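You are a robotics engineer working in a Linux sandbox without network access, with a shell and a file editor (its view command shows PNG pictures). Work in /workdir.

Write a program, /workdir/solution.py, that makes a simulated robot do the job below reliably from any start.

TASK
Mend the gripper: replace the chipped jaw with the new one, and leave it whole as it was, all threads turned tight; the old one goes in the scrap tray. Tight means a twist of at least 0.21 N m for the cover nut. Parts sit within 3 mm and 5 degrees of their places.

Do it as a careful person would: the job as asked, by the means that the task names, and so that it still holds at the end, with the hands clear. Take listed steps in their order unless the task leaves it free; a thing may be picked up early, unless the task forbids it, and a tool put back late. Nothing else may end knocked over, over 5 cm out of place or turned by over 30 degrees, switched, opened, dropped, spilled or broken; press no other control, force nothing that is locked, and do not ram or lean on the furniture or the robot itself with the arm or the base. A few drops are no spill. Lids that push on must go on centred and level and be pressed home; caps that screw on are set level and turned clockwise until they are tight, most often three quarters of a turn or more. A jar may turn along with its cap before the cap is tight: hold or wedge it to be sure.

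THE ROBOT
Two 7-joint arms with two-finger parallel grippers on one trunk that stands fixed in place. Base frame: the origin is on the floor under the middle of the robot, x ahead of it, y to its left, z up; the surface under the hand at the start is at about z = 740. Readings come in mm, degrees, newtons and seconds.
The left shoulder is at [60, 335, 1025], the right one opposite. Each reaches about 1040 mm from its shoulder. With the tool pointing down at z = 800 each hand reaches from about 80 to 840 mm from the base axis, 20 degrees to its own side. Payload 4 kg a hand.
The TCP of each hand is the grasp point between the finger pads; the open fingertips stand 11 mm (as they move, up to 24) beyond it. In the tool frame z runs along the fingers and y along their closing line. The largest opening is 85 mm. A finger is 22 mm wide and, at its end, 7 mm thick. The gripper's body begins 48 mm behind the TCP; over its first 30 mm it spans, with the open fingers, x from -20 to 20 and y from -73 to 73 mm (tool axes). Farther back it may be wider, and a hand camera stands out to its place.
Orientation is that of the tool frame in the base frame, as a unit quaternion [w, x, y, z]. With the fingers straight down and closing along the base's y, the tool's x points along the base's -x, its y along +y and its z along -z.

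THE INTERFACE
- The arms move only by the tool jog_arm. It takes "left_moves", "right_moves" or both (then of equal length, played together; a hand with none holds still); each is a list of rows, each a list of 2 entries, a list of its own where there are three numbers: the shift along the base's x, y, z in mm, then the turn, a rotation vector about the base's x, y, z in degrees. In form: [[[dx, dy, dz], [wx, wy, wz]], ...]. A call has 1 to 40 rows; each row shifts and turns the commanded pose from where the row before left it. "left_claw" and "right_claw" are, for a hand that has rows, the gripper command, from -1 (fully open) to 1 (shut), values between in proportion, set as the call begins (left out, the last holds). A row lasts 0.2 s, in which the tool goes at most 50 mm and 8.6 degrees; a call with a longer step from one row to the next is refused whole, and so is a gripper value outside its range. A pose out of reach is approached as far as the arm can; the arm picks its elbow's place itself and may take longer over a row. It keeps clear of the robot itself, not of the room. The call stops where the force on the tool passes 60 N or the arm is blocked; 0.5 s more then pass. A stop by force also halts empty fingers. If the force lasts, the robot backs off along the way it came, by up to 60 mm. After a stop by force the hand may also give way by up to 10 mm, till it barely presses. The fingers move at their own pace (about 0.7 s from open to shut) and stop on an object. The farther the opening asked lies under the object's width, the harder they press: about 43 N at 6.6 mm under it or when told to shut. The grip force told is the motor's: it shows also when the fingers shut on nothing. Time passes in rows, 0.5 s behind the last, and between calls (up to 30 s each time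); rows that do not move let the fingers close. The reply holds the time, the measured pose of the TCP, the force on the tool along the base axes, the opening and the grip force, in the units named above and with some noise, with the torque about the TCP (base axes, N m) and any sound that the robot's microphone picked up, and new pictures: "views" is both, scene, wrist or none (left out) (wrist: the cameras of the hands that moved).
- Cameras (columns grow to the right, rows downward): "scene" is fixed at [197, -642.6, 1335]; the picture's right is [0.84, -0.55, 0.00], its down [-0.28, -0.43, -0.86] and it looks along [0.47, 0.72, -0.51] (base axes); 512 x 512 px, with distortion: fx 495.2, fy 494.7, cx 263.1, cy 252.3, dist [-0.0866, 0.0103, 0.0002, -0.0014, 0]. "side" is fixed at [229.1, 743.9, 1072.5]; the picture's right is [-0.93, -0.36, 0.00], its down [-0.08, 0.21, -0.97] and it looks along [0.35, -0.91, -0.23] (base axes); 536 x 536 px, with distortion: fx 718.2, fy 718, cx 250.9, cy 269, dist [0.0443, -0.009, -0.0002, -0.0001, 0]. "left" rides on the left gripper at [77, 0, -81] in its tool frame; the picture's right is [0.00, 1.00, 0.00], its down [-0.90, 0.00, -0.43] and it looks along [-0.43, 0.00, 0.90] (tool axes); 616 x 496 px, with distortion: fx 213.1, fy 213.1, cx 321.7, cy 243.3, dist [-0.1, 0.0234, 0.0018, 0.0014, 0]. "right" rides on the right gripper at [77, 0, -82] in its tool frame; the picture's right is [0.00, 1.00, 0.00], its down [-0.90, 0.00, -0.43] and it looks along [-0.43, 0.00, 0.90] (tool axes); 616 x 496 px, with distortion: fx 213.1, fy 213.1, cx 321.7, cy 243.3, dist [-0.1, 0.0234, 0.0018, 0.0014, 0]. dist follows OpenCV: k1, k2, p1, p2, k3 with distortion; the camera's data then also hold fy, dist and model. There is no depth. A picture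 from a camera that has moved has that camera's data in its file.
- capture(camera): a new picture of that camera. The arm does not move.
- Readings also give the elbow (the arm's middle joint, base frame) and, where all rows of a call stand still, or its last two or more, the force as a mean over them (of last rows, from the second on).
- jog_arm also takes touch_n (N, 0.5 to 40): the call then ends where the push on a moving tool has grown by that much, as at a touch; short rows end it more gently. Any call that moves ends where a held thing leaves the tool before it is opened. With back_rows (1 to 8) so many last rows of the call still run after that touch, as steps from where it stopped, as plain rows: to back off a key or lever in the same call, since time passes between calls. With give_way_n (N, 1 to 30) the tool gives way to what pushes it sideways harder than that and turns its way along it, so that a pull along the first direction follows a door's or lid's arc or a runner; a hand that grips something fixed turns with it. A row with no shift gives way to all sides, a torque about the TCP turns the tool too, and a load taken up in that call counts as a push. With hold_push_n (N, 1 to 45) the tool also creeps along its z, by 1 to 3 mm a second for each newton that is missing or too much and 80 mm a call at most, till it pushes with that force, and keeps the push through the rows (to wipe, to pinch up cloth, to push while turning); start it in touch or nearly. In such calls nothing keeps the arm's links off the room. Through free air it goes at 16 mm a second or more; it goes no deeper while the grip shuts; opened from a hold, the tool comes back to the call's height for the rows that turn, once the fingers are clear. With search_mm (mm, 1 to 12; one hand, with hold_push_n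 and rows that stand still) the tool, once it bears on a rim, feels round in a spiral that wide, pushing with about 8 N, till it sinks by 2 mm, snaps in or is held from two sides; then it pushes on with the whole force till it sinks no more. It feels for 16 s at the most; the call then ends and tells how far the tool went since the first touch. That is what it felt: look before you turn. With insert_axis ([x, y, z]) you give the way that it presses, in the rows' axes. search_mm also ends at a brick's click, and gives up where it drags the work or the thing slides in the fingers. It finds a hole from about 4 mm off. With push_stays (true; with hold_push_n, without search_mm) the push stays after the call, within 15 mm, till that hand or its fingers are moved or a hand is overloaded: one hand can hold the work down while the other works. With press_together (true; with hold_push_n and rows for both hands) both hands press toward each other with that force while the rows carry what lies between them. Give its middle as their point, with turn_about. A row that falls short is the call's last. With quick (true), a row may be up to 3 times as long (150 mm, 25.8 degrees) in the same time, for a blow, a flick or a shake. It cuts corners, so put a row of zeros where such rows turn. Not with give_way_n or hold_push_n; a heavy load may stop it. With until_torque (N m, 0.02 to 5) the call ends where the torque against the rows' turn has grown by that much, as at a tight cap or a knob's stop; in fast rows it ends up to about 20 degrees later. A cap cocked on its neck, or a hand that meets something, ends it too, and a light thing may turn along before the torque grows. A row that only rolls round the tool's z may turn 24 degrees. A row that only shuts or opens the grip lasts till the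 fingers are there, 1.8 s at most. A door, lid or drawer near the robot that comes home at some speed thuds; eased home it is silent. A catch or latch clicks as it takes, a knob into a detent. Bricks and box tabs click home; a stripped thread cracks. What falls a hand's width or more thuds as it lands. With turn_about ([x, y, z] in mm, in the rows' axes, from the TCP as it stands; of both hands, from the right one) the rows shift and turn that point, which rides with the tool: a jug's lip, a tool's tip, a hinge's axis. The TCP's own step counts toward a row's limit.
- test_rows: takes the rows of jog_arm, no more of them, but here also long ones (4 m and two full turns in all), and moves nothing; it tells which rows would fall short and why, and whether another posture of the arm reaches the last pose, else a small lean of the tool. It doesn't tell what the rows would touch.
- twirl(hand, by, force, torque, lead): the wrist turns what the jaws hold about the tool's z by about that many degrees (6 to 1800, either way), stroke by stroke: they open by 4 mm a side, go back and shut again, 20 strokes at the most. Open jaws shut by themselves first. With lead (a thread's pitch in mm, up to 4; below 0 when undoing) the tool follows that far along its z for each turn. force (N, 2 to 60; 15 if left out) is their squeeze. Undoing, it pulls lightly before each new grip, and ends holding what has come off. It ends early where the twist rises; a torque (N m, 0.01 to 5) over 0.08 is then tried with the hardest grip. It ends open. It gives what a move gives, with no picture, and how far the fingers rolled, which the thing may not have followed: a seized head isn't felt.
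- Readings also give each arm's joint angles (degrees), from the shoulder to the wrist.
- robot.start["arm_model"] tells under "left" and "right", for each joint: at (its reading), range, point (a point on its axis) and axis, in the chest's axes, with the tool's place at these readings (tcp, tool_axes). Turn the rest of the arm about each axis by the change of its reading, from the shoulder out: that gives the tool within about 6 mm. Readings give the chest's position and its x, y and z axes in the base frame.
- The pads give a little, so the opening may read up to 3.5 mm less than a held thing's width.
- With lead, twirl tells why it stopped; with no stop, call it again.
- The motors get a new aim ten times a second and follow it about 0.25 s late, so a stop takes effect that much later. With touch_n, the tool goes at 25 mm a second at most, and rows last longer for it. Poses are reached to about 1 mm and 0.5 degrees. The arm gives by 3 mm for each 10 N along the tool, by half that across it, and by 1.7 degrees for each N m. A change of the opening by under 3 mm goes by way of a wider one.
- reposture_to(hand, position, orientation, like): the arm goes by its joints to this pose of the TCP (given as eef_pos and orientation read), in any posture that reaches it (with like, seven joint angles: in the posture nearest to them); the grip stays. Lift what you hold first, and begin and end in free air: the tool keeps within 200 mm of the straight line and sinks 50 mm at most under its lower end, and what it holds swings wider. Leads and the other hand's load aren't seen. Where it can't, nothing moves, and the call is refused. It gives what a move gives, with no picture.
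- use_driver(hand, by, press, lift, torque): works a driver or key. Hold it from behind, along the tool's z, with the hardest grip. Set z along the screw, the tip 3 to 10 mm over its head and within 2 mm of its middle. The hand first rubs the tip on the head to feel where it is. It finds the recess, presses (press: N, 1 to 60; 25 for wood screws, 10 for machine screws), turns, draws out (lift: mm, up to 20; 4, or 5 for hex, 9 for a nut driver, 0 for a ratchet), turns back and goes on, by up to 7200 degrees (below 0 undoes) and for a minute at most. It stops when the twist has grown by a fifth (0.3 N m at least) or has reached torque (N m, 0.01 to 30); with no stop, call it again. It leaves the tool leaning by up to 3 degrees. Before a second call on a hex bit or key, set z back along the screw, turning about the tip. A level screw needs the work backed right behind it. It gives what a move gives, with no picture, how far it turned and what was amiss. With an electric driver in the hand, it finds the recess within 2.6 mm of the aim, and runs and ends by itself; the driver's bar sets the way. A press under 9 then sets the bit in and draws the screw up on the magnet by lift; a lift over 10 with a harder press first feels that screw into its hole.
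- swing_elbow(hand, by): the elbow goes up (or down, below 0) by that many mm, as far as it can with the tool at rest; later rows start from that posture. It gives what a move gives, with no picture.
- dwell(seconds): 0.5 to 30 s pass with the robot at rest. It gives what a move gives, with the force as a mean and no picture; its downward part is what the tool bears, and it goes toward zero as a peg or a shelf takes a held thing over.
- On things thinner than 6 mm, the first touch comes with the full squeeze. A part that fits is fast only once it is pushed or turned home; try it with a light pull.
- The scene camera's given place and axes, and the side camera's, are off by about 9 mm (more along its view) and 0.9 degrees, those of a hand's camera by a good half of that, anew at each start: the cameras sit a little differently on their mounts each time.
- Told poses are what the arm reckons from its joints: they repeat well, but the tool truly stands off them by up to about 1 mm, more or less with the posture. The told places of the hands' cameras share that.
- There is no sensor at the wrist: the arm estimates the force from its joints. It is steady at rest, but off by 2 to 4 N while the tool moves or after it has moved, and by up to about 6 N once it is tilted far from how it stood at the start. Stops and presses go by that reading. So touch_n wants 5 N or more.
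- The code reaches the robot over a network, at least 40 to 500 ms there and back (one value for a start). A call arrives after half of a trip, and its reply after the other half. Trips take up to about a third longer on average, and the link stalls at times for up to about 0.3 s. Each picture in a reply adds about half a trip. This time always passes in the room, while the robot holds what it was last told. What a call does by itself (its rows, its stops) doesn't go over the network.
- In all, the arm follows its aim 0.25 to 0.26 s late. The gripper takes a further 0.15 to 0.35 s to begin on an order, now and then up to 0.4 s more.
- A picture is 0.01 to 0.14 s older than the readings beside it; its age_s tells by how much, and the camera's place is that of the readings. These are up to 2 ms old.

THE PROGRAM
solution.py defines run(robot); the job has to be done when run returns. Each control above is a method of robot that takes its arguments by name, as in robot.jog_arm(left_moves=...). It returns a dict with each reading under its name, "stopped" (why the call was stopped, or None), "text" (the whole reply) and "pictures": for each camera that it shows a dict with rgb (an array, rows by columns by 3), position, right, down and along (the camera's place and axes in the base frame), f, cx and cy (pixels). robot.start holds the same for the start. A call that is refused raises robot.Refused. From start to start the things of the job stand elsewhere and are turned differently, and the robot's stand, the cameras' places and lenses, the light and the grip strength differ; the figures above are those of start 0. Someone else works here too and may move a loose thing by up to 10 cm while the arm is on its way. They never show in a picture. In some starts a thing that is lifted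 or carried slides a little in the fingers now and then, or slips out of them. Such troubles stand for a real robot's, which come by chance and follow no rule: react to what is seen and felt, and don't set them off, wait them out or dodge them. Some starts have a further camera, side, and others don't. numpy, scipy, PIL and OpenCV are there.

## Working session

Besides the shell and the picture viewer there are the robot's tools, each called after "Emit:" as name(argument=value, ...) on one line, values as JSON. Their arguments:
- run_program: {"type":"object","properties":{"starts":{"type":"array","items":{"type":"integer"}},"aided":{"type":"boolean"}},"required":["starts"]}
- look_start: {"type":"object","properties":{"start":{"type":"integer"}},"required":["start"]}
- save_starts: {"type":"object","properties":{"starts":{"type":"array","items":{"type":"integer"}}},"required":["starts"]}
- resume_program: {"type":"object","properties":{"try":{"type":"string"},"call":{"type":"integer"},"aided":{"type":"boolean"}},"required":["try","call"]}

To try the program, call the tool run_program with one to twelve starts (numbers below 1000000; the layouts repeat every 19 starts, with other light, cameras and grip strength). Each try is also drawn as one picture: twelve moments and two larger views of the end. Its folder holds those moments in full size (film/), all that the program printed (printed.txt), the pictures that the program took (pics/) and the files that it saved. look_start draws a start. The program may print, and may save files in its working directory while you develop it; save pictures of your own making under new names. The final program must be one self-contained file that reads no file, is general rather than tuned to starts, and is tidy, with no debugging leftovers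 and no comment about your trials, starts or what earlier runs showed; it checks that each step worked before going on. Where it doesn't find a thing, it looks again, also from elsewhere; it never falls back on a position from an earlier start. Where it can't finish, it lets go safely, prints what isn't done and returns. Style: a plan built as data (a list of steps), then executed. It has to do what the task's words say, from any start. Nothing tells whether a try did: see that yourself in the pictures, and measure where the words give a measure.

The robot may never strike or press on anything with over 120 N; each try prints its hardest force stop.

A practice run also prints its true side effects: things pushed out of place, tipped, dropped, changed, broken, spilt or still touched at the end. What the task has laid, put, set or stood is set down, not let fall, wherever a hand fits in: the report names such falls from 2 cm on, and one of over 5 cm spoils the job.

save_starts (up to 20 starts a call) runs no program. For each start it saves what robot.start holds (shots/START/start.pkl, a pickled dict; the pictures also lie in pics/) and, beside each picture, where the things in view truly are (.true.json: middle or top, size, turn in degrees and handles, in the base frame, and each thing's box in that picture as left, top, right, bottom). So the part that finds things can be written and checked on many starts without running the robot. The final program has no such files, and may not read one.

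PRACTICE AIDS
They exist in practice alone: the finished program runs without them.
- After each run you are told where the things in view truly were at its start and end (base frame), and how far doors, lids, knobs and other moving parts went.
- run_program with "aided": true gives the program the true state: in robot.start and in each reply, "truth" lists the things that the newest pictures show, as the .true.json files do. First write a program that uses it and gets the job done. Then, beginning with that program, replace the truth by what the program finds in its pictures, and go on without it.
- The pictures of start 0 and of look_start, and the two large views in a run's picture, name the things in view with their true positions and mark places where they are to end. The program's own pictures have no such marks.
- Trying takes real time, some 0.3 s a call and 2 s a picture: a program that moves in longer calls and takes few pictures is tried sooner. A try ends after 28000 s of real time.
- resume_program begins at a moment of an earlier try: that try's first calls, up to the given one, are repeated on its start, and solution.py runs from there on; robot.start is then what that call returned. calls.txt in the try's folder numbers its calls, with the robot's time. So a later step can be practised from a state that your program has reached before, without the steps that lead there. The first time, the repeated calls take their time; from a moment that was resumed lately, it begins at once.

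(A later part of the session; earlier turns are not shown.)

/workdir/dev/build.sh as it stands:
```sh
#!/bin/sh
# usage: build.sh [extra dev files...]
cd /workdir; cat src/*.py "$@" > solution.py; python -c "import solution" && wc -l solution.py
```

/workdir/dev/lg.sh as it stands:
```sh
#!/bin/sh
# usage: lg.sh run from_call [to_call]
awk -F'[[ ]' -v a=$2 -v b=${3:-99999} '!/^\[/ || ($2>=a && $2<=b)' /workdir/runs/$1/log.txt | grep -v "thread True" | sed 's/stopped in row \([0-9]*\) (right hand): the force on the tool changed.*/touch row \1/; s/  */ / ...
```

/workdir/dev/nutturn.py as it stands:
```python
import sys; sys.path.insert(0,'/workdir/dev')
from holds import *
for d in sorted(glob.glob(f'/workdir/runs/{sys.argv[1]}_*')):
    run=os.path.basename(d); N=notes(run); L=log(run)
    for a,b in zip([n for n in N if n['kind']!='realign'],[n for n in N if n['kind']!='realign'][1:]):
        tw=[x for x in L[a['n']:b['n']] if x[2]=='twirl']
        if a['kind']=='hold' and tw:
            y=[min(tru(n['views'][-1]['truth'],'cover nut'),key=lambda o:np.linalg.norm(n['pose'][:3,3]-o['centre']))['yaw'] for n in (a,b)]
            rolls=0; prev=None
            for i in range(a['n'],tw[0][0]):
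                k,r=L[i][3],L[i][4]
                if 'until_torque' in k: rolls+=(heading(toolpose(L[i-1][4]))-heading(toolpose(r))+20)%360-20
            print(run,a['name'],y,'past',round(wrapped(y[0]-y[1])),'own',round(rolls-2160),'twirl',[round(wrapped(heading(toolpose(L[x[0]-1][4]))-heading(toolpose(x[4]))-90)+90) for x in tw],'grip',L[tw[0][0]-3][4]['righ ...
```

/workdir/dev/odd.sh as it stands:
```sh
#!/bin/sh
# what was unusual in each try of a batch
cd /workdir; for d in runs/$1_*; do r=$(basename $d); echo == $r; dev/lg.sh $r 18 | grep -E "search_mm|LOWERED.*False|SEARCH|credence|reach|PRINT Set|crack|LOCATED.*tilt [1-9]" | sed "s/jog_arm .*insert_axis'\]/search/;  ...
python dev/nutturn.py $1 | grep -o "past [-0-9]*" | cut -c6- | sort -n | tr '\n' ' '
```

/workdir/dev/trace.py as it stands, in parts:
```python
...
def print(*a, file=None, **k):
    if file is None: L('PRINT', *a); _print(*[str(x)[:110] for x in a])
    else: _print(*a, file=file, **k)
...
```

Emit:
run_program(starts=[119,1000,1001,1002,1003,1004,1005,1006,1007,1008,1009,1012], aided=true)

```text
start 119: the program ran to its end; ended at 1281 s after 503 calls; force stops 0; side effects: none; picture: runs/026_start119/film.png
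truly, at the start (base frame, mm): gripper jaw middle [690.0, -165.0, 829.0], turned 90.0 degrees; new jaw middle [585.0, -99.0, 777.0], turned 7.0 degrees; gripper cover middle [690.0, -200.0, 824.0], turned -90.0 degrees; cover nut middle [646.0, -200.0, 830.0], turned -90.0 degrees; cover nut middle [734.0, -200.0, 830.0], turned -90.0 degrees; chipped jaw middle [690.0, -235.0, 829.0], turned -90.0 degrees; scrap top [710.0, 100.0, 744.0], turned -90.0 degrees; scrap tray middle [710.0, 100.0, 757.0], turned -90.0 degrees
truly, at the end (base frame, mm): gripper jaw middle [690.0, -165.0, 829.0], turned 90.0 degrees; new jaw middle [690.0, -236.0, 829.0], turned -89.0 degrees; drive wedge middle [690.0, -200.0, 802.0], turned -91.0 degrees; gripper cover middle [690.0, -200.0, 824.0], turned -90.0 degrees; cover nut middle [646.0, -200.0, 830.0], turned -124.0 degrees; cover nut middle [734.0, -200.0, 830.0], turned -118.0 degrees; chipped jaw middle [710.0, 100.0, 781.0], turned -151.0 degrees; scrap top [710.0, 100.0, 744.0], turned -90.0 degrees
The gripper is mended.

start 1000: the program ran to its end; ended at 1475 s after 558 calls; force stops 0; side effects: none; picture: runs/026_start1000/film.png
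truly, at the start (base frame, mm): gripper jaw middle [590.0, -65.0, 829.0], turned 90.0 degrees; new jaw middle [725.0, -26.0, 777.0], turned 96.0 degrees; gripper cover middle [590.0, -100.0, 824.0], turned -90.0 degrees; cover nut middle [546.0, -100.0, 830.0], turned -90.0 degrees; cover nut middle [634.0, -100.0, 830.0], turned -90.0 degrees; chipped jaw middle [590.0, -135.0, 829.0], turned -90.0 degrees; scrap top [610.0, 200.0, 744.0], turned -90.0 degrees; scrap tray middle [610.0, 200.0, 757.0], turned -90.0 degrees
truly, at the end (base frame, mm): gripper jaw middle [590.0, -65.0, 829.0], turned 90.0 degrees; new jaw middle [590.0, -136.0, 829.0], turned -90.0 degrees; drive wedge middle [590.0, -100.0, 802.0], turned -90.0 degrees; gripper cover middle [590.0, -100.0, 824.0], turned -90.0 degrees; cover nut middle [546.0, -100.0, 830.0], turned -109.0 degrees; cover nut middle [634.0, -100.0, 830.0], turned 112.0 degrees; chipped jaw middle [599.0, 175.0, 781.0], turned -120.0 degrees; scrap top [610.0, 200.0, 744.0], turned -90.0 degrees
Setback: the cover slipped out of the fingers.
Setback: the arm stopped on its way (stopped in row 8 (right hand): the held thing left the tool; the commande
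Setback: the second nut is no longer where it was.
The gripper is mended.

start 1001: the program ran to its end; ended at 1294 s after 518 calls; force stops 0; side effects: none; picture: runs/026_start1001/film.png
truly, at the start (base frame, mm): gripper jaw middle [590.0, -15.0, 829.0], turned 90.0 degrees; new jaw middle [489.0, -208.0, 777.0], turned 10.0 degrees; drive wedge middle [590.0, -50.0, 802.0], turned -90.0 degrees; gripper cover middle [590.0, -50.0, 824.0], turned -90.0 degrees; cover nut middle [546.0, -50.0, 830.0], turned -90.0 degrees; cover nut middle [634.0, -50.0, 830.0], turned -90.0 degrees; chipped jaw middle [590.0, -85.0, 829.0], turned -90.0 degrees; scrap top [610.0, 250.0, 744.0], turned -90.0 degrees; scrap tray middle [610.0, 250.0, 757.0], turned -90.0 degrees
truly, at the end (base frame, mm): gripper jaw middle [590.0, -15.0, 829.0], turned 90.0 degrees; new jaw middle [590.0, -85.0, 829.0], turned -90.0 degrees; drive wedge middle [590.0, -50.0, 802.0], turned -90.0 degrees; gripper cover middle [590.0, -50.0, 824.0], turned -90.0 degrees; cover nut middle [546.0, -50.0, 830.0], turned -114.0 degrees; cover nut middle [634.0, -50.0, 830.0], turned -119.0 degrees; chipped jaw middle [599.0, 226.0, 781.0], turned -120.0 degrees; scrap top [610.0, 250.0, 744.0], turned -90.0 degrees
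Setback: the arm stopped on its way (stopped in row 9 (right hand): the held thing left the tool; the commande
The gripper is mended.

start 1002: the program ran to its end; ended at 1291 s after 504 calls; force stops 0; side effects: none; picture: runs/026_start1002/film.png
truly, at the start (base frame, mm): gripper jaw middle [590.0, -165.0, 829.0], turned 90.0 degrees; new jaw middle [626.0, -405.0, 777.0], turned -29.0 degrees; gripper cover middle [590.0, -200.0, 824.0], turned -90.0 degrees; cover nut middle [546.0, -200.0, 830.0], turned -90.0 degrees; cover nut middle [634.0, -200.0, 830.0], turned -90.0 degrees; chipped jaw middle [590.0, -235.0, 829.0], turned -90.0 degrees; scrap top [610.0, 100.0, 744.0], turned -90.0 degrees; scrap tray middle [610.0, 100.0, 757.0], turned -90.0 degrees
truly, at the end (base frame, mm): gripper jaw middle [590.0, -165.0, 829.0], turned 90.0 degrees; new jaw middle [590.0, -236.0, 829.0], turned -90.0 degrees; drive wedge middle [590.0, -200.0, 802.0], turned -89.0 degrees; gripper cover middle [590.0, -201.0, 824.0], turned -90.0 degrees; cover nut middle [546.0, -200.0, 830.0], turned -79.0 degrees; cover nut middle [634.0, -200.0, 830.0], turned -109.0 degrees; chipped jaw middle [597.0, 97.0, 781.0], turned -89.0 degrees; scrap top [610.0, 100.0, 744.0], turned -90.0 degrees
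The gripper is mended.

start 1003: the program ran to its end; ended at 1248 s after 497 calls; force stops 0; side effects: none; picture: runs/026_start1003/film.png
truly, at the start (base frame, mm): gripper jaw middle [640.0, -15.0, 829.0], turned 90.0 degrees; new jaw middle [643.0, -282.0, 777.0], turned -57.0 degrees; gripper cover middle [640.0, -50.0, 824.0], turned -90.0 degrees; cover nut middle [596.0, -50.0, 830.0], turned -90.0 degrees; cover nut middle [684.0, -50.0, 830.0], turned -90.0 degrees; chipped jaw middle [640.0, -85.0, 829.0], turned -90.0 degrees; scrap top [660.0, 250.0, 744.0], turned -90.0 degrees; scrap tray middle [660.0, 250.0, 757.0], turned -90.0 degrees
truly, at the end (base frame, mm): gripper jaw middle [640.0, -15.0, 829.0], turned 90.0 degrees; new jaw middle [640.0, -85.0, 829.0], turned -90.0 degrees; drive wedge middle [640.0, -50.0, 802.0], turned -89.0 degrees; gripper cover middle [639.0, -50.0, 824.0], turned -90.0 degrees; cover nut middle [596.0, -50.0, 830.0], turned -79.0 degrees; cover nut middle [684.0, -50.0, 830.0], turned -104.0 degrees; chipped jaw middle [648.0, 251.0, 781.0], turned -119.0 degrees; scrap top [660.0, 250.0, 744.0], turned -90.0 degrees
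The gripper is mended.

start 1004: the program ran to its end; ended at 1166 s after 502 calls; force stops 0; side effects: none; picture: runs/026_start1004/film.png
truly, at the start (base frame, mm): gripper jaw middle [590.0, -15.0, 829.0], turned 90.0 degrees; new jaw middle [533.0, -239.0, 777.0], turned -45.0 degrees; drive wedge middle [590.0, -50.0, 802.0], turned -90.0 degrees; gripper cover middle [590.0, -50.0, 824.0], turned -90.0 degrees; cover nut middle [546.0, -50.0, 830.0], turned -90.0 degrees; cover nut middle [634.0, -50.0, 830.0], turned -90.0 degrees; chipped jaw middle [590.0, -85.0, 829.0], turned -90.0 degrees; scrap top [610.0, 250.0, 744.0], turned -90.0 degrees; scrap tray middle [610.0, 250.0, 757.0], turned -90.0 degrees
truly, at the end (base frame, mm): gripper jaw middle [590.0, -15.0, 829.0], turned 90.0 degrees; new jaw middle [590.0, -85.0, 829.0], turned -90.0 degrees; drive wedge middle [590.0, -50.0, 802.0], turned -90.0 degrees; gripper cover middle [591.0, -50.0, 824.0], turned -90.0 degrees; cover nut middle [546.0, -50.0, 830.0], turned -107.0 degrees; cover nut middle [634.0, -50.0, 830.0], turned -102.0 degrees; chipped jaw middle [600.0, 227.0, 781.0], turned -120.0 degrees; scrap top [610.0, 250.0, 744.0], turned -90.0 degrees
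The gripper is mended.

start 1005: the program ran to its end; ended at 1153 s after 497 calls; force stops 0; side effects: none; picture: runs/026_start1005/film.png
truly, at the start (base frame, mm): gripper jaw middle [590.0, -15.0, 829.0], turned 90.0 degrees; new jaw middle [546.0, 93.0, 777.0], turned 50.0 degrees; gripper cover middle [590.0, -50.0, 824.0], turned -90.0 degrees; cover nut middle [546.0, -50.0, 830.0], turned -90.0 degrees; cover nut middle [634.0, -50.0, 830.0], turned -90.0 degrees; chipped jaw middle [590.0, -85.0, 829.0], turned -90.0 degrees; scrap top [610.0, 250.0, 744.0], turned -90.0 degrees; scrap tray middle [610.0, 250.0, 757.0], turned -90.0 degrees; leaflet middle [864.0, -93.0, 873.0], turned -106.0 degrees
truly, at the end (base frame, mm): gripper jaw middle [590.0, -15.0, 829.0], turned 90.0 degrees; new jaw middle [590.0, -86.0, 829.0], turned -90.0 degrees; drive wedge middle [590.0, -50.0, 802.0], turned -89.0 degrees; gripper cover middle [590.0, -50.0, 824.0], turned -90.0 degrees; cover nut middle [546.0, -50.0, 830.0], turned -106.0 degrees; cover nut middle [634.0, -50.0, 830.0], turned -102.0 degrees; chipped jaw middle [599.0, 228.0, 781.0], turned -119.0 degrees; scrap top [610.0, 250.0, 744.0], turned -90.0 degrees
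The gripper is mended.

start 1006: the program ran to its end; ended at 1159 s after 492 calls; force stops 0; side effects: none; picture: runs/026_start1006/film.png
truly, at the start (base frame, mm): gripper jaw middle [590.0, -65.0, 829.0], turned 90.0 degrees; new jaw middle [426.0, -308.0, 777.0], turned -110.0 degrees; drive wedge middle [590.0, -100.0, 802.0], turned -90.0 degrees; gripper cover middle [590.0, -100.0, 824.0], turned -90.0 degrees; cover nut middle [546.0, -100.0, 830.0], turned -90.0 degrees; cover nut middle [634.0, -100.0, 830.0], turned -90.0 degrees; chipped jaw middle [590.0, -135.0, 829.0], turned -90.0 degrees; scrap top [610.0, 200.0, 744.0], turned -90.0 degrees; scrap tray middle [610.0, 200.0, 757.0], turned -90.0 degrees; leaflet middle [835.0, -57.0, 873.0], turned -92.0 degrees
truly, at the end (base frame, mm): gripper jaw middle [590.0, -65.0, 829.0], turned 90.0 degrees; new jaw middle [590.0, -135.0, 829.0], turned -90.0 degrees; drive wedge middle [590.0, -100.0, 802.0], turned -90.0 degrees; gripper cover middle [590.0, -100.0, 824.0], turned -90.0 degrees; cover nut middle [546.0, -100.0, 830.0], turned -94.0 degrees; cover nut middle [634.0, -100.0, 830.0], turned -89.0 degrees; chipped jaw middle [599.0, 176.0, 781.0], turned -120.0 degrees; scrap top [610.0, 200.0, 744.0], turned -90.0 degrees
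The gripper is mended.

start 1007: the program ran to its end; ended at 1180 s after 502 calls; force stops 0; side effects: none; picture: runs/026_start1007/film.png
truly, at the start (base frame, mm): gripper jaw middle [590.0, -65.0, 829.0], turned 90.0 degrees; new jaw middle [728.0, -86.0, 777.0], turned 87.0 degrees; drive wedge middle [590.0, -100.0, 802.0], turned -90.0 degrees; gripper cover middle [590.0, -100.0, 824.0], turned -90.0 degrees; cover nut middle [546.0, -100.0, 830.0], turned -90.0 degrees; cover nut middle [634.0, -100.0, 830.0], turned -90.0 degrees; chipped jaw middle [590.0, -135.0, 829.0], turned -90.0 degrees; scrap top [610.0, 200.0, 744.0], turned -90.0 degrees; scrap tray middle [610.0, 200.0, 757.0], turned -90.0 degrees; leaflet middle [883.0, -132.0, 873.0], turned -93.0 degrees
truly, at the end (base frame, mm): gripper jaw middle [590.0, -65.0, 829.0], turned 90.0 degrees; new jaw middle [590.0, -134.0, 829.0], turned -90.0 degrees; drive wedge middle [590.0, -100.0, 802.0], turned -90.0 degrees; gripper cover middle [590.0, -99.0, 824.0], turned -90.0 degrees; cover nut middle [546.0, -100.0, 830.0], turned -115.0 degrees; cover nut middle [634.0, -100.0, 830.0], turned -110.0 degrees; chipped jaw middle [598.0, 175.0, 781.0], turned -119.0 degrees; scrap top [610.0, 200.0, 744.0], turned -90.0 degrees
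The gripper is mended.

start 1008: the program ran to its end; ended at 1285 s after 502 calls; force stops 0; side effects: none; picture: runs/026_start1008/film.png
truly, at the start (base frame, mm): gripper jaw middle [590.0, -65.0, 829.0], turned 90.0 degrees; new jaw middle [468.0, -182.0, 777.0], turned 83.0 degrees; drive wedge middle [590.0, -100.0, 802.0], turned -90.0 degrees; gripper cover middle [590.0, -100.0, 824.0], turned -90.0 degrees; cover nut middle [546.0, -100.0, 830.0], turned -90.0 degrees; cover nut middle [634.0, -100.0, 830.0], turned -90.0 degrees; chipped jaw middle [590.0, -135.0, 829.0], turned -90.0 degrees; scrap top [610.0, 200.0, 744.0], turned -90.0 degrees; scrap tray middle [610.0, 200.0, 757.0], turned -90.0 degrees; leaflet middle [864.0, -1.0, 873.0], turned -76.0 degrees
truly, at the end (base frame, mm): gripper jaw middle [590.0, -65.0, 829.0], turned 90.0 degrees; new jaw middle [590.0, -134.0, 829.0], turned -90.0 degrees; drive wedge middle [590.0, -100.0, 802.0], turned -90.0 degrees; gripper cover middle [589.0, -100.0, 824.0], turned -90.0 degrees; cover nut middle [546.0, -100.0, 830.0], turned -102.0 degrees; cover nut middle [634.0, -100.0, 830.0], turned -105.0 degrees; chipped jaw middle [598.0, 176.0, 781.0], turned -120.0 degrees; scrap top [610.0, 200.0, 744.0], turned -90.0 degrees
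The gripper is mended.

start 1009: the program ran to its end; ended at 1216 s after 519 calls; force stops 0; side effects: none; picture: runs/026_start1009/film.png
truly, at the start (base frame, mm): gripper jaw middle [590.0, -65.0, 829.0], turned 90.0 degrees; new jaw middle [727.0, -76.0, 777.0], turned -92.0 degrees; drive wedge middle [590.0, -100.0, 802.0], turned -90.0 degrees; gripper cover middle [590.0, -100.0, 824.0], turned -90.0 degrees; cover nut middle [546.0, -100.0, 830.0], turned -90.0 degrees; cover nut middle [634.0, -100.0, 830.0], turned -90.0 degrees; chipped jaw middle [590.0, -135.0, 829.0], turned -90.0 degrees; scrap top [610.0, 200.0, 744.0], turned -90.0 degrees; scrap tray middle [610.0, 200.0, 757.0], turned -90.0 degrees
truly, at the end (base frame, mm): gripper jaw middle [590.0, -65.0, 829.0], turned 90.0 degrees; new jaw middle [590.0, -135.0, 829.0], turned -90.0 degrees; drive wedge middle [590.0, -100.0, 802.0], turned -90.0 degrees; gripper cover middle [589.0, -100.0, 824.0], turned -90.0 degrees; cover nut middle [546.0, -100.0, 830.0], turned -79.0 degrees; cover nut middle [634.0, -100.0, 830.0], turned -118.0 degrees; chipped jaw middle [599.0, 175.0, 781.0], turned -119.0 degrees; scrap top [610.0, 200.0, 744.0], turned -90.0 degrees
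Setback: the fingers did not get hold of the second nut.
The gripper is mended.

start 1012: the program ran to its end; ended at 1308 s after 505 calls; force stops 0; side effects: none; picture: runs/026_start1012/film.png
truly, at the start (base frame, mm): gripper jaw middle [690.0, -165.0, 829.0], turned 90.0 degrees; new jaw middle [585.0, -99.0, 777.0], turned 7.0 degrees; drive wedge middle [690.0, -200.0, 802.0], turned -90.0 degrees; gripper cover middle [690.0, -200.0, 824.0], turned -90.0 degrees; cover nut middle [646.0, -200.0, 830.0], turned -90.0 degrees; cover nut middle [734.0, -200.0, 830.0], turned -90.0 degrees; chipped jaw middle [690.0, -235.0, 829.0], turned -90.0 degrees; scrap top [710.0, 100.0, 744.0], turned -90.0 degrees; scrap tray middle [710.0, 100.0, 757.0], turned -90.0 degrees
truly, at the end (base frame, mm): gripper jaw middle [690.0, -165.0, 829.0], turned 90.0 degrees; new jaw middle [690.0, -235.0, 829.0], turned -90.0 degrees; drive wedge middle [690.0, -200.0, 802.0], turned -90.0 degrees; gripper cover middle [689.0, -200.0, 824.0], turned -89.0 degrees; cover nut middle [646.0, -200.0, 830.0], turned -118.0 degrees; cover nut middle [734.0, -200.0, 830.0], turned -110.0 degrees; chipped jaw middle [710.0, 99.0, 781.0], turned -150.0 degrees; scrap top [710.0, 100.0, 744.0], turned -90.0 degrees
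The gripper is mended.
```

```bash
cd /workdir; dev/odd.sh 026 5 | grep -v credence | grep -v "^==" | cut -c1-130; echo; dev/build.sh; cmp solution.py dev/final_v2.py && grep -c -E "truth|pickle|open\(" solution.py
```

```text
[195] PRINT Setback: the cover slipped out of the fingers.
[276] search [588.6, -144.3, 850.7] F [-0.4, 3.2, -3.2] w 20.1 | it sank and bears again, or is held from two sides; the
[345] PRINT Setback: the arm stopped on its way (the held thing left the tool; the commanded pose is now the measured on
[350] LOCATED second nut [ 571.5 -220.3 747.4] h-134.3 l59.1 ERR [ 0.5 -0.4 -0.5] yaw -148.3 tilt 58
[348] PRINT Setback: the arm stopped on its way (the held thing left the tool; the commanded pose is now the measured on
[327] search [590.3, -201.3, 845.4] F [-1.8, 3.1, 6.0] w 25.9 | None []
[346] PRINT Setback: the fingers did not get hold of the second nut.
[327] search [688.9, -200.3, 854.8] F [0.2, 5.8, 0.3] w 26.0 | None []
[328] search [688.9, -199.2, 852.9] F [3.3, 10.9, 5.6] w 26.0 | None []
[280] search [689.9, -246.2, 851.3] F [-3.5, 1.7, 8.3] w 20.0 | None []
30 35 36 36 36 36 36 37 37 37 37 38 38 38 38 38 38 38 38 38 39 40 41 42 

1676 solution.py
0
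```

Emit:
run_program(starts=[124,125,126,127,128,129,130,131,132,133,137,138], aided=false)

```text
start 124: the program ran to its end; ended at 1347 s after 502 calls; force stops 0; side effects: none; picture: runs/027_start124/film.png
truly, at the start (base frame, mm): gripper jaw middle [590.0, -65.0, 829.0], turned 90.0 degrees; new jaw middle [595.0, -343.0, 777.0], turned 87.0 degrees; gripper cover middle [590.0, -100.0, 824.0], turned -90.0 degrees; cover nut middle [546.0, -100.0, 830.0], turned -90.0 degrees; cover nut middle [634.0, -100.0, 830.0], turned -90.0 degrees; chipped jaw middle [590.0, -135.0, 829.0], turned -90.0 degrees; scrap top [610.0, 200.0, 744.0], turned -90.0 degrees; scrap tray middle [610.0, 200.0, 757.0], turned -90.0 degrees; leaflet middle [829.0, -61.0, 873.0], turned -84.0 degrees
truly, at the end (base frame, mm): gripper jaw middle [590.0, -65.0, 829.0], turned 90.0 degrees; new jaw middle [590.0, -134.0, 829.0], turned -90.0 degrees; drive wedge middle [590.0, -100.0, 802.0], turned -90.0 degrees; gripper cover middle [590.0, -100.0, 824.0], turned -90.0 degrees; cover nut middle [546.0, -100.0, 830.0], turned -90.0 degrees; cover nut middle [634.0, -100.0, 830.0], turned -103.0 degrees; chipped jaw middle [598.0, 176.0, 781.0], turned -120.0 degrees; scrap top [610.0, 200.0, 744.0], turned -90.0 degrees
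The gripper is mended.

start 125: the program ran to its end; ended at 1247 s after 521 calls; force stops 0; side effects: none; picture: runs/027_start125/film.png
truly, at the start (base frame, mm): gripper jaw middle [640.0, -165.0, 829.0], turned 90.0 degrees; new jaw middle [577.0, -412.0, 777.0], turned 138.0 degrees; gripper cover middle [640.0, -200.0, 824.0], turned -90.0 degrees; cover nut middle [596.0, -200.0, 830.0], turned -90.0 degrees; cover nut middle [684.0, -200.0, 830.0], turned -90.0 degrees; chipped jaw middle [640.0, -235.0, 829.0], turned -90.0 degrees; scrap top [660.0, 100.0, 744.0], turned -90.0 degrees; scrap tray middle [660.0, 100.0, 757.0], turned -90.0 degrees; leaflet middle [891.0, -93.0, 873.0], turned -102.0 degrees
truly, at the end (base frame, mm): gripper jaw middle [640.0, -165.0, 829.0], turned 90.0 degrees; new jaw middle [640.0, -235.0, 829.0], turned -90.0 degrees; drive wedge middle [640.0, -200.0, 802.0], turned -90.0 degrees; gripper cover middle [640.0, -199.0, 824.0], turned -90.0 degrees; cover nut middle [596.0, -200.0, 830.0], turned -108.0 degrees; cover nut middle [684.0, -200.0, 830.0], turned -107.0 degrees; chipped jaw middle [659.0, 101.0, 781.0], turned -148.0 degrees; scrap top [660.0, 100.0, 744.0], turned -90.0 degrees
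The gripper is mended.

start 126: the program ran to its end; ended at 1185 s after 502 calls; force stops 0; side effects: none; picture: runs/027_start126/film.png
truly, at the start (base frame, mm): gripper jaw middle [590.0, -65.0, 829.0], turned 90.0 degrees; new jaw middle [725.0, -26.0, 777.0], turned 96.0 degrees; gripper cover middle [590.0, -100.0, 824.0], turned -90.0 degrees; cover nut middle [546.0, -100.0, 830.0], turned -90.0 degrees; cover nut middle [634.0, -100.0, 830.0], turned -90.0 degrees; chipped jaw middle [590.0, -135.0, 829.0], turned -90.0 degrees; scrap top [610.0, 200.0, 744.0], turned -90.0 degrees; scrap tray middle [610.0, 200.0, 757.0], turned -90.0 degrees
truly, at the end (base frame, mm): gripper jaw middle [590.0, -65.0, 829.0], turned 90.0 degrees; new jaw middle [590.0, -135.0, 829.0], turned -90.0 degrees; drive wedge middle [590.0, -100.0, 802.0], turned -90.0 degrees; gripper cover middle [590.0, -100.0, 824.0], turned -90.0 degrees; cover nut middle [546.0, -100.0, 830.0], turned -78.0 degrees; cover nut middle [634.0, -100.0, 830.0], turned -89.0 degrees; chipped jaw middle [600.0, 176.0, 781.0], turned -120.0 degrees; scrap top [610.0, 200.0, 744.0], turned -90.0 degrees
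The gripper is mended.

start 127: the program ran to its end; ended at 1288 s after 503 calls; force stops 0; side effects: none; picture: runs/027_start127/film.png
truly, at the start (base frame, mm): gripper jaw middle [590.0, -15.0, 829.0], turned 90.0 degrees; new jaw middle [489.0, -208.0, 777.0], turned 10.0 degrees; drive wedge middle [590.0, -50.0, 802.0], turned -90.0 degrees; gripper cover middle [590.0, -50.0, 824.0], turned -90.0 degrees; cover nut middle [546.0, -50.0, 830.0], turned -90.0 degrees; cover nut middle [634.0, -50.0, 830.0], turned -90.0 degrees; chipped jaw middle [590.0, -85.0, 829.0], turned -90.0 degrees; scrap top [610.0, 250.0, 744.0], turned -90.0 degrees; scrap tray middle [610.0, 250.0, 757.0], turned -90.0 degrees
truly, at the end (base frame, mm): gripper jaw middle [590.0, -15.0, 829.0], turned 90.0 degrees; new jaw middle [590.0, -85.0, 829.0], turned -90.0 degrees; drive wedge middle [590.0, -50.0, 802.0], turned -90.0 degrees; gripper cover middle [590.0, -50.0, 824.0], turned -89.0 degrees; cover nut middle [546.0, -50.0, 830.0], turned -102.0 degrees; cover nut middle [634.0, -50.0, 830.0], turned -103.0 degrees; chipped jaw middle [600.0, 227.0, 781.0], turned -120.0 degrees; scrap top [610.0, 250.0, 744.0], turned -90.0 degrees
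The gripper is mended.

start 128: the program ran to its end; ended at 1121 s after 498 calls; force stops 0; side effects: none; picture: runs/027_start128/film.png
truly, at the start (base frame, mm): gripper jaw middle [590.0, -165.0, 829.0], turned 90.0 degrees; new jaw middle [626.0, -405.0, 777.0], turned -29.0 degrees; gripper cover middle [590.0, -200.0, 824.0], turned -90.0 degrees; cover nut middle [546.0, -200.0, 830.0], turned -90.0 degrees; cover nut middle [634.0, -200.0, 830.0], turned -90.0 degrees; chipped jaw middle [590.0, -235.0, 829.0], turned -90.0 degrees; scrap top [610.0, 100.0, 744.0], turned -90.0 degrees; scrap tray middle [610.0, 100.0, 757.0], turned -90.0 degrees
truly, at the end (base frame, mm): gripper jaw middle [590.0, -165.0, 829.0], turned 90.0 degrees; new jaw middle [590.0, -235.0, 829.0], turned -90.0 degrees; drive wedge middle [590.0, -200.0, 802.0], turned -90.0 degrees; gripper cover middle [589.0, -200.0, 824.0], turned -90.0 degrees; cover nut middle [546.0, -200.0, 830.0], turned -108.0 degrees; cover nut middle [634.0, -200.0, 830.0], turned -82.0 degrees; chipped jaw middle [598.0, 100.0, 781.0], turned -89.0 degrees; scrap top [610.0, 100.0, 744.0], turned -90.0 degrees
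The gripper is mended.

start 129: the program ran to its end; ended at 1294 s after 502 calls; force stops 0; side effects: none; picture: runs/027_start129/film.png
truly, at the start (base frame, mm): gripper jaw middle [640.0, -15.0, 829.0], turned 90.0 degrees; new jaw middle [643.0, -282.0, 777.0], turned -57.0 degrees; gripper cover middle [640.0, -50.0, 824.0], turned -90.0 degrees; cover nut middle [596.0, -50.0, 830.0], turned -90.0 degrees; cover nut middle [684.0, -50.0, 830.0], turned -90.0 degrees; chipped jaw middle [640.0, -85.0, 829.0], turned -90.0 degrees; scrap top [660.0, 250.0, 744.0], turned -90.0 degrees; scrap tray middle [660.0, 250.0, 757.0], turned -90.0 degrees
truly, at the end (base frame, mm): gripper jaw middle [640.0, -15.0, 829.0], turned 90.0 degrees; new jaw middle [640.0, -85.0, 829.0], turned -90.0 degrees; drive wedge middle [640.0, -50.0, 802.0], turned -89.0 degrees; gripper cover middle [639.0, -49.0, 824.0], turned -90.0 degrees; cover nut middle [596.0, -50.0, 830.0], turned -105.0 degrees; cover nut middle [684.0, -50.0, 830.0], turned -101.0 degrees; chipped jaw middle [647.0, 251.0, 781.0], turned -120.0 degrees; scrap top [660.0, 250.0, 744.0], turned -90.0 degrees
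The gripper is mended.

start 130: the program ran to its end; ended at 818 s after 390 calls; force stops 0; side effects: none; picture: runs/027_start130/film.png
truly, at the start (base frame, mm): gripper jaw middle [590.0, -15.0, 829.0], turned 90.0 degrees; new jaw middle [533.0, -239.0, 777.0], turned -45.0 degrees; drive wedge middle [590.0, -50.0, 802.0], turned -90.0 degrees; gripper cover middle [590.0, -50.0, 824.0], turned -90.0 degrees; cover nut middle [546.0, -50.0, 830.0], turned -90.0 degrees; cover nut middle [634.0, -50.0, 830.0], turned -90.0 degrees; chipped jaw middle [590.0, -85.0, 829.0], turned -90.0 degrees; scrap top [610.0, 250.0, 744.0], turned -90.0 degrees; scrap tray middle [610.0, 250.0, 757.0], turned -90.0 degrees
truly, at the end (base frame, mm): gripper jaw middle [590.0, -15.0, 829.0], turned 90.0 degrees; new jaw middle [531.0, -239.0, 777.0], turned -44.0 degrees; drive wedge middle [590.0, -50.0, 802.0], turned -90.0 degrees; gripper cover middle [590.0, -50.0, 824.0], turned -90.0 degrees; cover nut middle [468.0, 11.0, 750.0], turned -43.0 degrees; cover nut middle [631.0, -230.0, 754.0], turned -30.0 degrees; chipped jaw middle [590.0, -85.0, 829.0], turned -90.0 degrees; scrap top [610.0, 250.0, 744.0], turned -90.0 degrees
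Setback: the arm stopped on its way (stopped in row 12 (right hand): the held thing left the tool; the commanded pose is now the measured one).
Setback: the arm stopped on its way (out of reach).
Setback: the arm stopped on its way (out of reach).
Setback: the arm stopped on its way (out of reach).
Setback: the arm stopped on its way (out of reach).
Setback: the arm stopped on its way (out of reach).
Setback: the arm stopped on its way (out of reach).
Setback: the arm stopped on its way (out of reach).
Setback: the arm stopped on its way (out of reach).
Setback: the arm stopped on its way (out of reach).
Setback: the arm stopped on its way (out of reach).
Setback: the arm stopped on its way (out of reach).
Setback: the arm stopped on its way (out of reach).
Setback: the arm stopped on its way (out of reach).
Setback: the arm stopped on its way (out of reach).
Not done: unscrew the second cover nut; lift off the cover; take out the drive wedge; put the chipped jaw in the scrap tray; see that the good jaw is in its place; set in the new jaw; put back the drive wedge; put back the cover; see that both jaws stand out of the cover; screw the second cover nut tight; screw the first cover nut tight; see that the scrap tray is in its place; see that the chipped jaw is still in the tray

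start 131: the program ran to its end; ended at 1274 s after 526 calls; force stops 0; side effects: none; picture: runs/027_start131/film.png
truly, at the start (base frame, mm): gripper jaw middle [590.0, -15.0, 829.0], turned 90.0 degrees; new jaw middle [546.0, 93.0, 777.0], turned 50.0 degrees; gripper cover middle [590.0, -50.0, 824.0], turned -90.0 degrees; cover nut middle [546.0, -50.0, 830.0], turned -90.0 degrees; cover nut middle [634.0, -50.0, 830.0], turned -90.0 degrees; chipped jaw middle [590.0, -85.0, 829.0], turned -90.0 degrees; scrap top [610.0, 250.0, 744.0], turned -90.0 degrees; scrap tray middle [610.0, 250.0, 757.0], turned -90.0 degrees; leaflet middle [864.0, -93.0, 873.0], turned -106.0 degrees
truly, at the end (base frame, mm): gripper jaw middle [590.0, -15.0, 829.0], turned 90.0 degrees; new jaw middle [590.0, -86.0, 829.0], turned -90.0 degrees; drive wedge middle [590.0, -50.0, 802.0], turned -90.0 degrees; gripper cover middle [590.0, -50.0, 824.0], turned -90.0 degrees; cover nut middle [546.0, -50.0, 830.0], turned 115.0 degrees; cover nut middle [634.0, -50.0, 830.0], turned -115.0 degrees; chipped jaw middle [599.0, 226.0, 781.0], turned -119.0 degrees; scrap top [610.0, 250.0, 744.0], turned -90.0 degrees
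Setback: the arm stopped on its way (stopped in row 8 (right hand): the held thing left the tool; the commanded pose is now the measured one).
The gripper is mended.

start 132: the program ran to its end; ended at 1180 s after 505 calls; force stops 0; side effects: none; picture: runs/027_start132/film.png
truly, at the start (base frame, mm): gripper jaw middle [590.0, -65.0, 829.0], turned 90.0 degrees; new jaw middle [426.0, -308.0, 777.0], turned -110.0 degrees; gripper cover middle [590.0, -100.0, 824.0], turned -90.0 degrees; cover nut middle [546.0, -100.0, 830.0], turned -90.0 degrees; cover nut middle [634.0, -100.0, 830.0], turned -90.0 degrees; chipped jaw middle [590.0, -135.0, 829.0], turned -90.0 degrees; scrap top [610.0, 200.0, 744.0], turned -90.0 degrees; scrap tray middle [610.0, 200.0, 757.0], turned -90.0 degrees
truly, at the end (base frame, mm): gripper jaw middle [590.0, -65.0, 829.0], turned 90.0 degrees; new jaw middle [590.0, -134.0, 829.0], turned -90.0 degrees; drive wedge middle [590.0, -100.0, 802.0], turned -90.0 degrees; gripper cover middle [589.0, -100.0, 824.0], turned -90.0 degrees; cover nut middle [546.0, -100.0, 830.0], turned -99.0 degrees; cover nut middle [634.0, -100.0, 830.0], turned -91.0 degrees; chipped jaw middle [598.0, 175.0, 781.0], turned -119.0 degrees; scrap top [610.0, 200.0, 744.0], turned -90.0 degrees
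The gripper is mended.

start 133: the program ran to its end; ended at 1216 s after 502 calls; force stops 0; side effects: none; picture: runs/027_start133/film.png
truly, at the start (base frame, mm): gripper jaw middle [590.0, -65.0, 829.0], turned 90.0 degrees; new jaw middle [728.0, -86.0, 777.0], turned 87.0 degrees; gripper cover middle [590.0, -100.0, 824.0], turned -90.0 degrees; cover nut middle [546.0, -100.0, 830.0], turned -90.0 degrees; cover nut middle [634.0, -100.0, 830.0], turned -90.0 degrees; chipped jaw middle [590.0, -135.0, 829.0], turned -90.0 degrees; scrap top [610.0, 200.0, 744.0], turned -90.0 degrees; scrap tray middle [610.0, 200.0, 757.0], turned -90.0 degrees
truly, at the end (base frame, mm): gripper jaw middle [590.0, -65.0, 829.0], turned 90.0 degrees; new jaw middle [590.0, -134.0, 829.0], turned -90.0 degrees; drive wedge middle [590.0, -100.0, 802.0], turned -90.0 degrees; gripper cover middle [590.0, -100.0, 824.0], turned -90.0 degrees; cover nut middle [546.0, -100.0, 830.0], turned -108.0 degrees; cover nut middle [634.0, -100.0, 830.0], turned -104.0 degrees; chipped jaw middle [597.0, 175.0, 781.0], turned -120.0 degrees; scrap top [610.0, 200.0, 744.0], turned -90.0 degrees
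The gripper is mended.

start 137: the program ran to its end; ended at 1144 s after 497 calls; force stops 0; side effects: none; picture: runs/027_start137/film.png
truly, at the start (base frame, mm): gripper jaw middle [590.0, -15.0, 829.0], turned 90.0 degrees; new jaw middle [550.0, -406.0, 777.0], turned 89.0 degrees; gripper cover middle [590.0, -50.0, 824.0], turned -90.0 degrees; cover nut middle [546.0, -50.0, 830.0], turned -90.0 degrees; cover nut middle [634.0, -50.0, 830.0], turned -90.0 degrees; chipped jaw middle [590.0, -85.0, 829.0], turned -90.0 degrees; scrap top [610.0, 250.0, 744.0], turned -90.0 degrees; scrap tray middle [610.0, 250.0, 757.0], turned -90.0 degrees
truly, at the end (base frame, mm): gripper jaw middle [590.0, -15.0, 829.0], turned 90.0 degrees; new jaw middle [590.0, -85.0, 829.0], turned -90.0 degrees; drive wedge middle [590.0, -50.0, 802.0], turned -90.0 degrees; gripper cover middle [591.0, -50.0, 824.0], turned -90.0 degrees; cover nut middle [546.0, -50.0, 830.0], turned -102.0 degrees; cover nut middle [634.0, -50.0, 830.0], turned -85.0 degrees; chipped jaw middle [598.0, 226.0, 781.0], turned -121.0 degrees; scrap top [610.0, 250.0, 744.0], turned -90.0 degrees
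The gripper is mended.

start 138: the program ran to its end; ended at 1305 s after 502 calls; force stops 0; side effects: none; picture: runs/027_start138/film.png
truly, at the start (base frame, mm): gripper jaw middle [690.0, -165.0, 829.0], turned 90.0 degrees; new jaw middle [585.0, -99.0, 777.0], turned 7.0 degrees; gripper cover middle [690.0, -200.0, 824.0], turned -90.0 degrees; cover nut middle [646.0, -200.0, 830.0], turned -90.0 degrees; cover nut middle [734.0, -200.0, 830.0], turned -90.0 degrees; chipped jaw middle [690.0, -235.0, 829.0], turned -90.0 degrees; scrap top [710.0, 100.0, 744.0], turned -90.0 degrees
truly, at the end (base frame, mm): gripper jaw middle [690.0, -165.0, 829.0], turned 90.0 degrees; new jaw middle [690.0, -236.0, 829.0], turned -90.0 degrees; gripper cover middle [689.0, -200.0, 824.0], turned -90.0 degrees; cover nut middle [646.0, -200.0, 830.0], turned -127.0 degrees; cover nut middle [734.0, -200.0, 830.0], turned -112.0 degrees; chipped jaw middle [710.0, 100.0, 781.0], turned -151.0 degrees; scrap top [710.0, 100.0, 744.0], turned -90.0 degrees
The gripper is mended.
```

```bash
cd /workdir; awk '$1>165 && $1<290{printf "%s%s ", $1, ($4=="jog_arm"?"":substr($4,1,2))}' runs/027_start130/calls.txt | tr ' ' '\n' | grep -E "ca|te" | sed 's/ca//' | tr '\n' ' '; cat > solution.py <<'E'
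def run(robot):
    s = robot.start
    print(s['right_eef_pos'], s['right_orientation'], s['right_joint angles'], s['right_elbow'])
    print([l[:400] for l in s['text'].split('\n') if 'reach' in l])
E
```

```text
170 174 176 178 180 182 184 186 188 189te 191 196 199 205 207 208te 209te 210te 211te 212te 213te 214te 215te 216te 217te 218te 222 224 225te 226te 227te 228te 229te 230te 231te 232te 233te 237 239 240te 241te 242te 243te 244te 245te 246te 247te 248te 252 254 255te 256te 257te 258te 259te 260te 261te 265 267 268te 269te 270te 271te 272te 273te 274te 278 280 281te 282te 283te 284te 285te 286te 287te 
```

View /workdir/runs/027_start130/film.png

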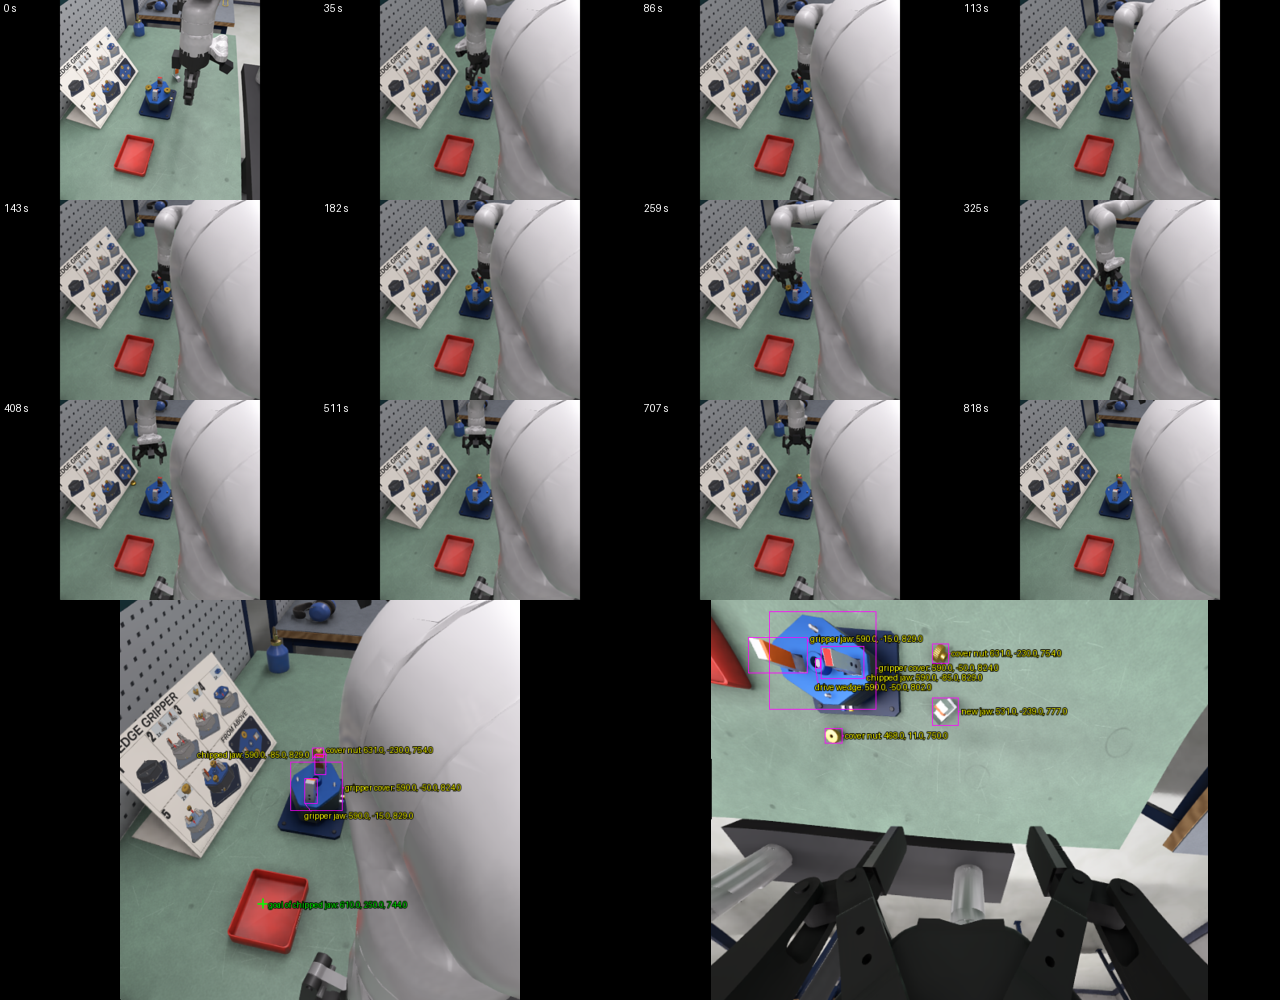

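Emit:
resume_program(try="027_start130", call=219, aided=true)

```text
start 130: the program ran to its end; ended at 506 s after 0 calls; force stops 0; side effects: none; picture: runs/028_start130/film.png
truly, at the start (base frame, mm): gripper jaw middle [590.0, -15.0, 829.0], turned 90.0 degrees; new jaw middle [533.0, -239.0, 777.0], turned -45.0 degrees; drive wedge middle [590.0, -50.0, 802.0], turned -90.0 degrees; gripper cover middle [590.0, -50.0, 824.0], turned -90.0 degrees; cover nut middle [546.0, -50.0, 830.0], turned -90.0 degrees; cover nut middle [634.0, -50.0, 830.0], turned -90.0 degrees; chipped jaw middle [590.0, -85.0, 829.0], turned -90.0 degrees; scrap top [610.0, 250.0, 744.0], turned -90.0 degrees; scrap tray middle [610.0, 250.0, 757.0], turned -90.0 degrees
truly, at the end (base frame, mm): gripper jaw middle [590.0, -15.0, 829.0], turned 90.0 degrees; new jaw middle [531.0, -239.0, 777.0], turned -44.0 degrees; gripper cover middle [590.0, -50.0, 824.0], turned -90.0 degrees; cover nut middle [468.0, 11.0, 750.0], turned -43.0 degrees; cover nut middle [631.0, -230.0, 754.0], turned -30.0 degrees; chipped jaw middle [590.0, -85.0, 829.0], turned -90.0 degrees; scrap top [610.0, 250.0, 744.0], turned -90.0 degrees; leaflet middle [879.0, -60.0, 873.0], turned -96.0 degrees
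[648.4, -198.2, 825.7] [0.143, 0.824, 0.487, -0.252] [20.4, 83.3, -39.9, 8.5, 60.2, 117.5, 40.5] [453.8, -191.1, 1078.0]
['right hand out of reach, approached as far as the arm can: row 11 (row 11: joint 6 at its end (1 is at the shoulder); short by 4.0 mm and 2.0 degrees)']
```

```bash
cd /workdir && dev/build.sh; grep -h "out of reach\|test_rows" runs/0{11,13,17,18,21,26}_*/log.txt | grep -v PRINT | sed 's/^\[[^]]*\] *//; s/F \[.*|//; s/[-0-9.]\+/N/g' | cut -c1-220 | sort | uniq -c | sort -rn | head -8
```

```text
1676 solution.py
     16 jog_arm ['right_claw'] [N, N, N]  None  ['right hand out of reach, approached as far as the arm can: row N (row N: joint N at its end (N is at the shoulder); short by N mm and N degrees)']
      1 jog_arm [] [N, N, N]  None  ['right hand out of reach, approached as far as the arm can: row N (row N: joint N at its end (N is at the shoulder); short by N mm and N degrees)']
```

```bash
cd /workdir; cat dev/t_plan.py | cut -c1-200; (time timeout 500 python dev/t_plan.py 40) 2>&1 | tail -12 | cut -c1-200; grep -n "strain" src/70_job.py | cut -c1-160
```

```text
import sys,time,collections; sys.path.insert(0,'/workdir/dev')
from holds import *
from multiprocessing import Pool
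class Fake:
    class Refused(Exception): pass
    def __init__(s,run): s.start=log(run)[0][4]
    def test_rows(s,**k): return {'text':'ok'}
class FV:
    def shows_bench(s,p): return (p[...,0]>290)&(abs(p[...,1])<600)
RUNS=[os.path.basename(d) for d in sorted(glob.glob('/workdir/runs/011_*'))]
def one(seed):
    rng=np.random.default_rng(seed); run=RUNS[seed%12]
    f=Fitter(Fake(run)); b=f.bench; b.where=dict(notes(run)[0]['where']); b.views=[FV()]
    if 'leaflet' in b.where and b.where['leaflet'][0,3]>780: b.where['leaflet']=b.where['leaflet']@shift(-31)
    else: b.where.pop('leaflet',None)
    name=['first nut','wedge','new jaw'][seed//12%3]; s=THINGS[name].shape
    kinds=sorted({round(lean(u)) for u in s.stances}-{0}); k=rng.choice(kinds)
    u=rng.choice([u for u in s.stances if round(lean(u))==k])
    while True:
        p=resting(s,turn(z=rng.uniform(0,360))@turn(*swing(u,UP)),b.where['housing'][:3,3]+np.r_[rng.normal(size=2)*120,0])
        if clearance(s,p,b.others(name))>0.5 and p[0,3]>300: break
    if s is NUT and k<179:
        x,y,_=np.cross(UP,p[:3,2])@p[:3,:3]; p=p@turn(z=math.degrees(math.atan2(-x,y)))
    b.where[name]=p; st=[]; t=time.time(); cl=clearance(s,p,b.others(name))
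    try:
        while not f.is_at(name,'bench') and len(st)<6:
            g,w=f.choose_way(name,'bench'); st.append(str(round(lean(w.pose[:3,2])))+'r'*int(g.tolerance>4)); b.where[name]=w.pose
    except Setback: st.append('NONE')
    return name,int(k),tuple(st),seed,p[:2,3].round().tolist(),round(cl),round(time.time()-t)
if __name__=='__main__':
    R=Pool(2).map(one,range(int(sys.argv[1])),4)
    for k,v in sorted(collections.Counter(r[:3] for r in R).items()): print(k,v,[r[3:6] for r in R if r[:3]==k][:5] if 'NONE' in k[2] or len(k[2])>3 else '')
    print(max(r[-1] for r in R))
('new jaw', 110, ('110', '0')) 2 
('wedge', 65, ('0',)) 2 
('wedge', 69, ('0',)) 1 
('wedge', 128, ('69', '0')) 3 
('wedge', 133, ('69', '0')) 2 
('wedge', 180, ('180', '180', '180', '180', '180', '180')) 3 [(15, [418.0, -163.0], 19), (18, [670.0, -184.0], 11), (20, [756.0, -11.0], 32)]
('wedge', 180, ('180r', '180', '180', '180', '180', '180')) 1 [(13, [705.0, -92.0], 12)]
10

real	0m45.502s
user	1m20.603s
sys	0m0.235s
65:                cost += 2 * self.arm.strain(pose @ [grip.pose for grip in onward_grips]).min()
99:        grips = [grip for grip in grips if np.isfinite(arm.strain(pose @ grip.pose))]
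110:            return not onward_grips or any(arm.strain(there @ grip.pose) < 8.5
114:        costs = np.array([goal.cost + gap(pose, goal.pose)[1] / 90 + arm.strain(goal.pose @ holds) for goal in goals])
115:        costs += arm.strain(pose @ holds) + [grip.cost for grip in grips]
259:        costs = [goal.cost + self.arm.strain(goal.pose @ hold) for goal in goals]
```

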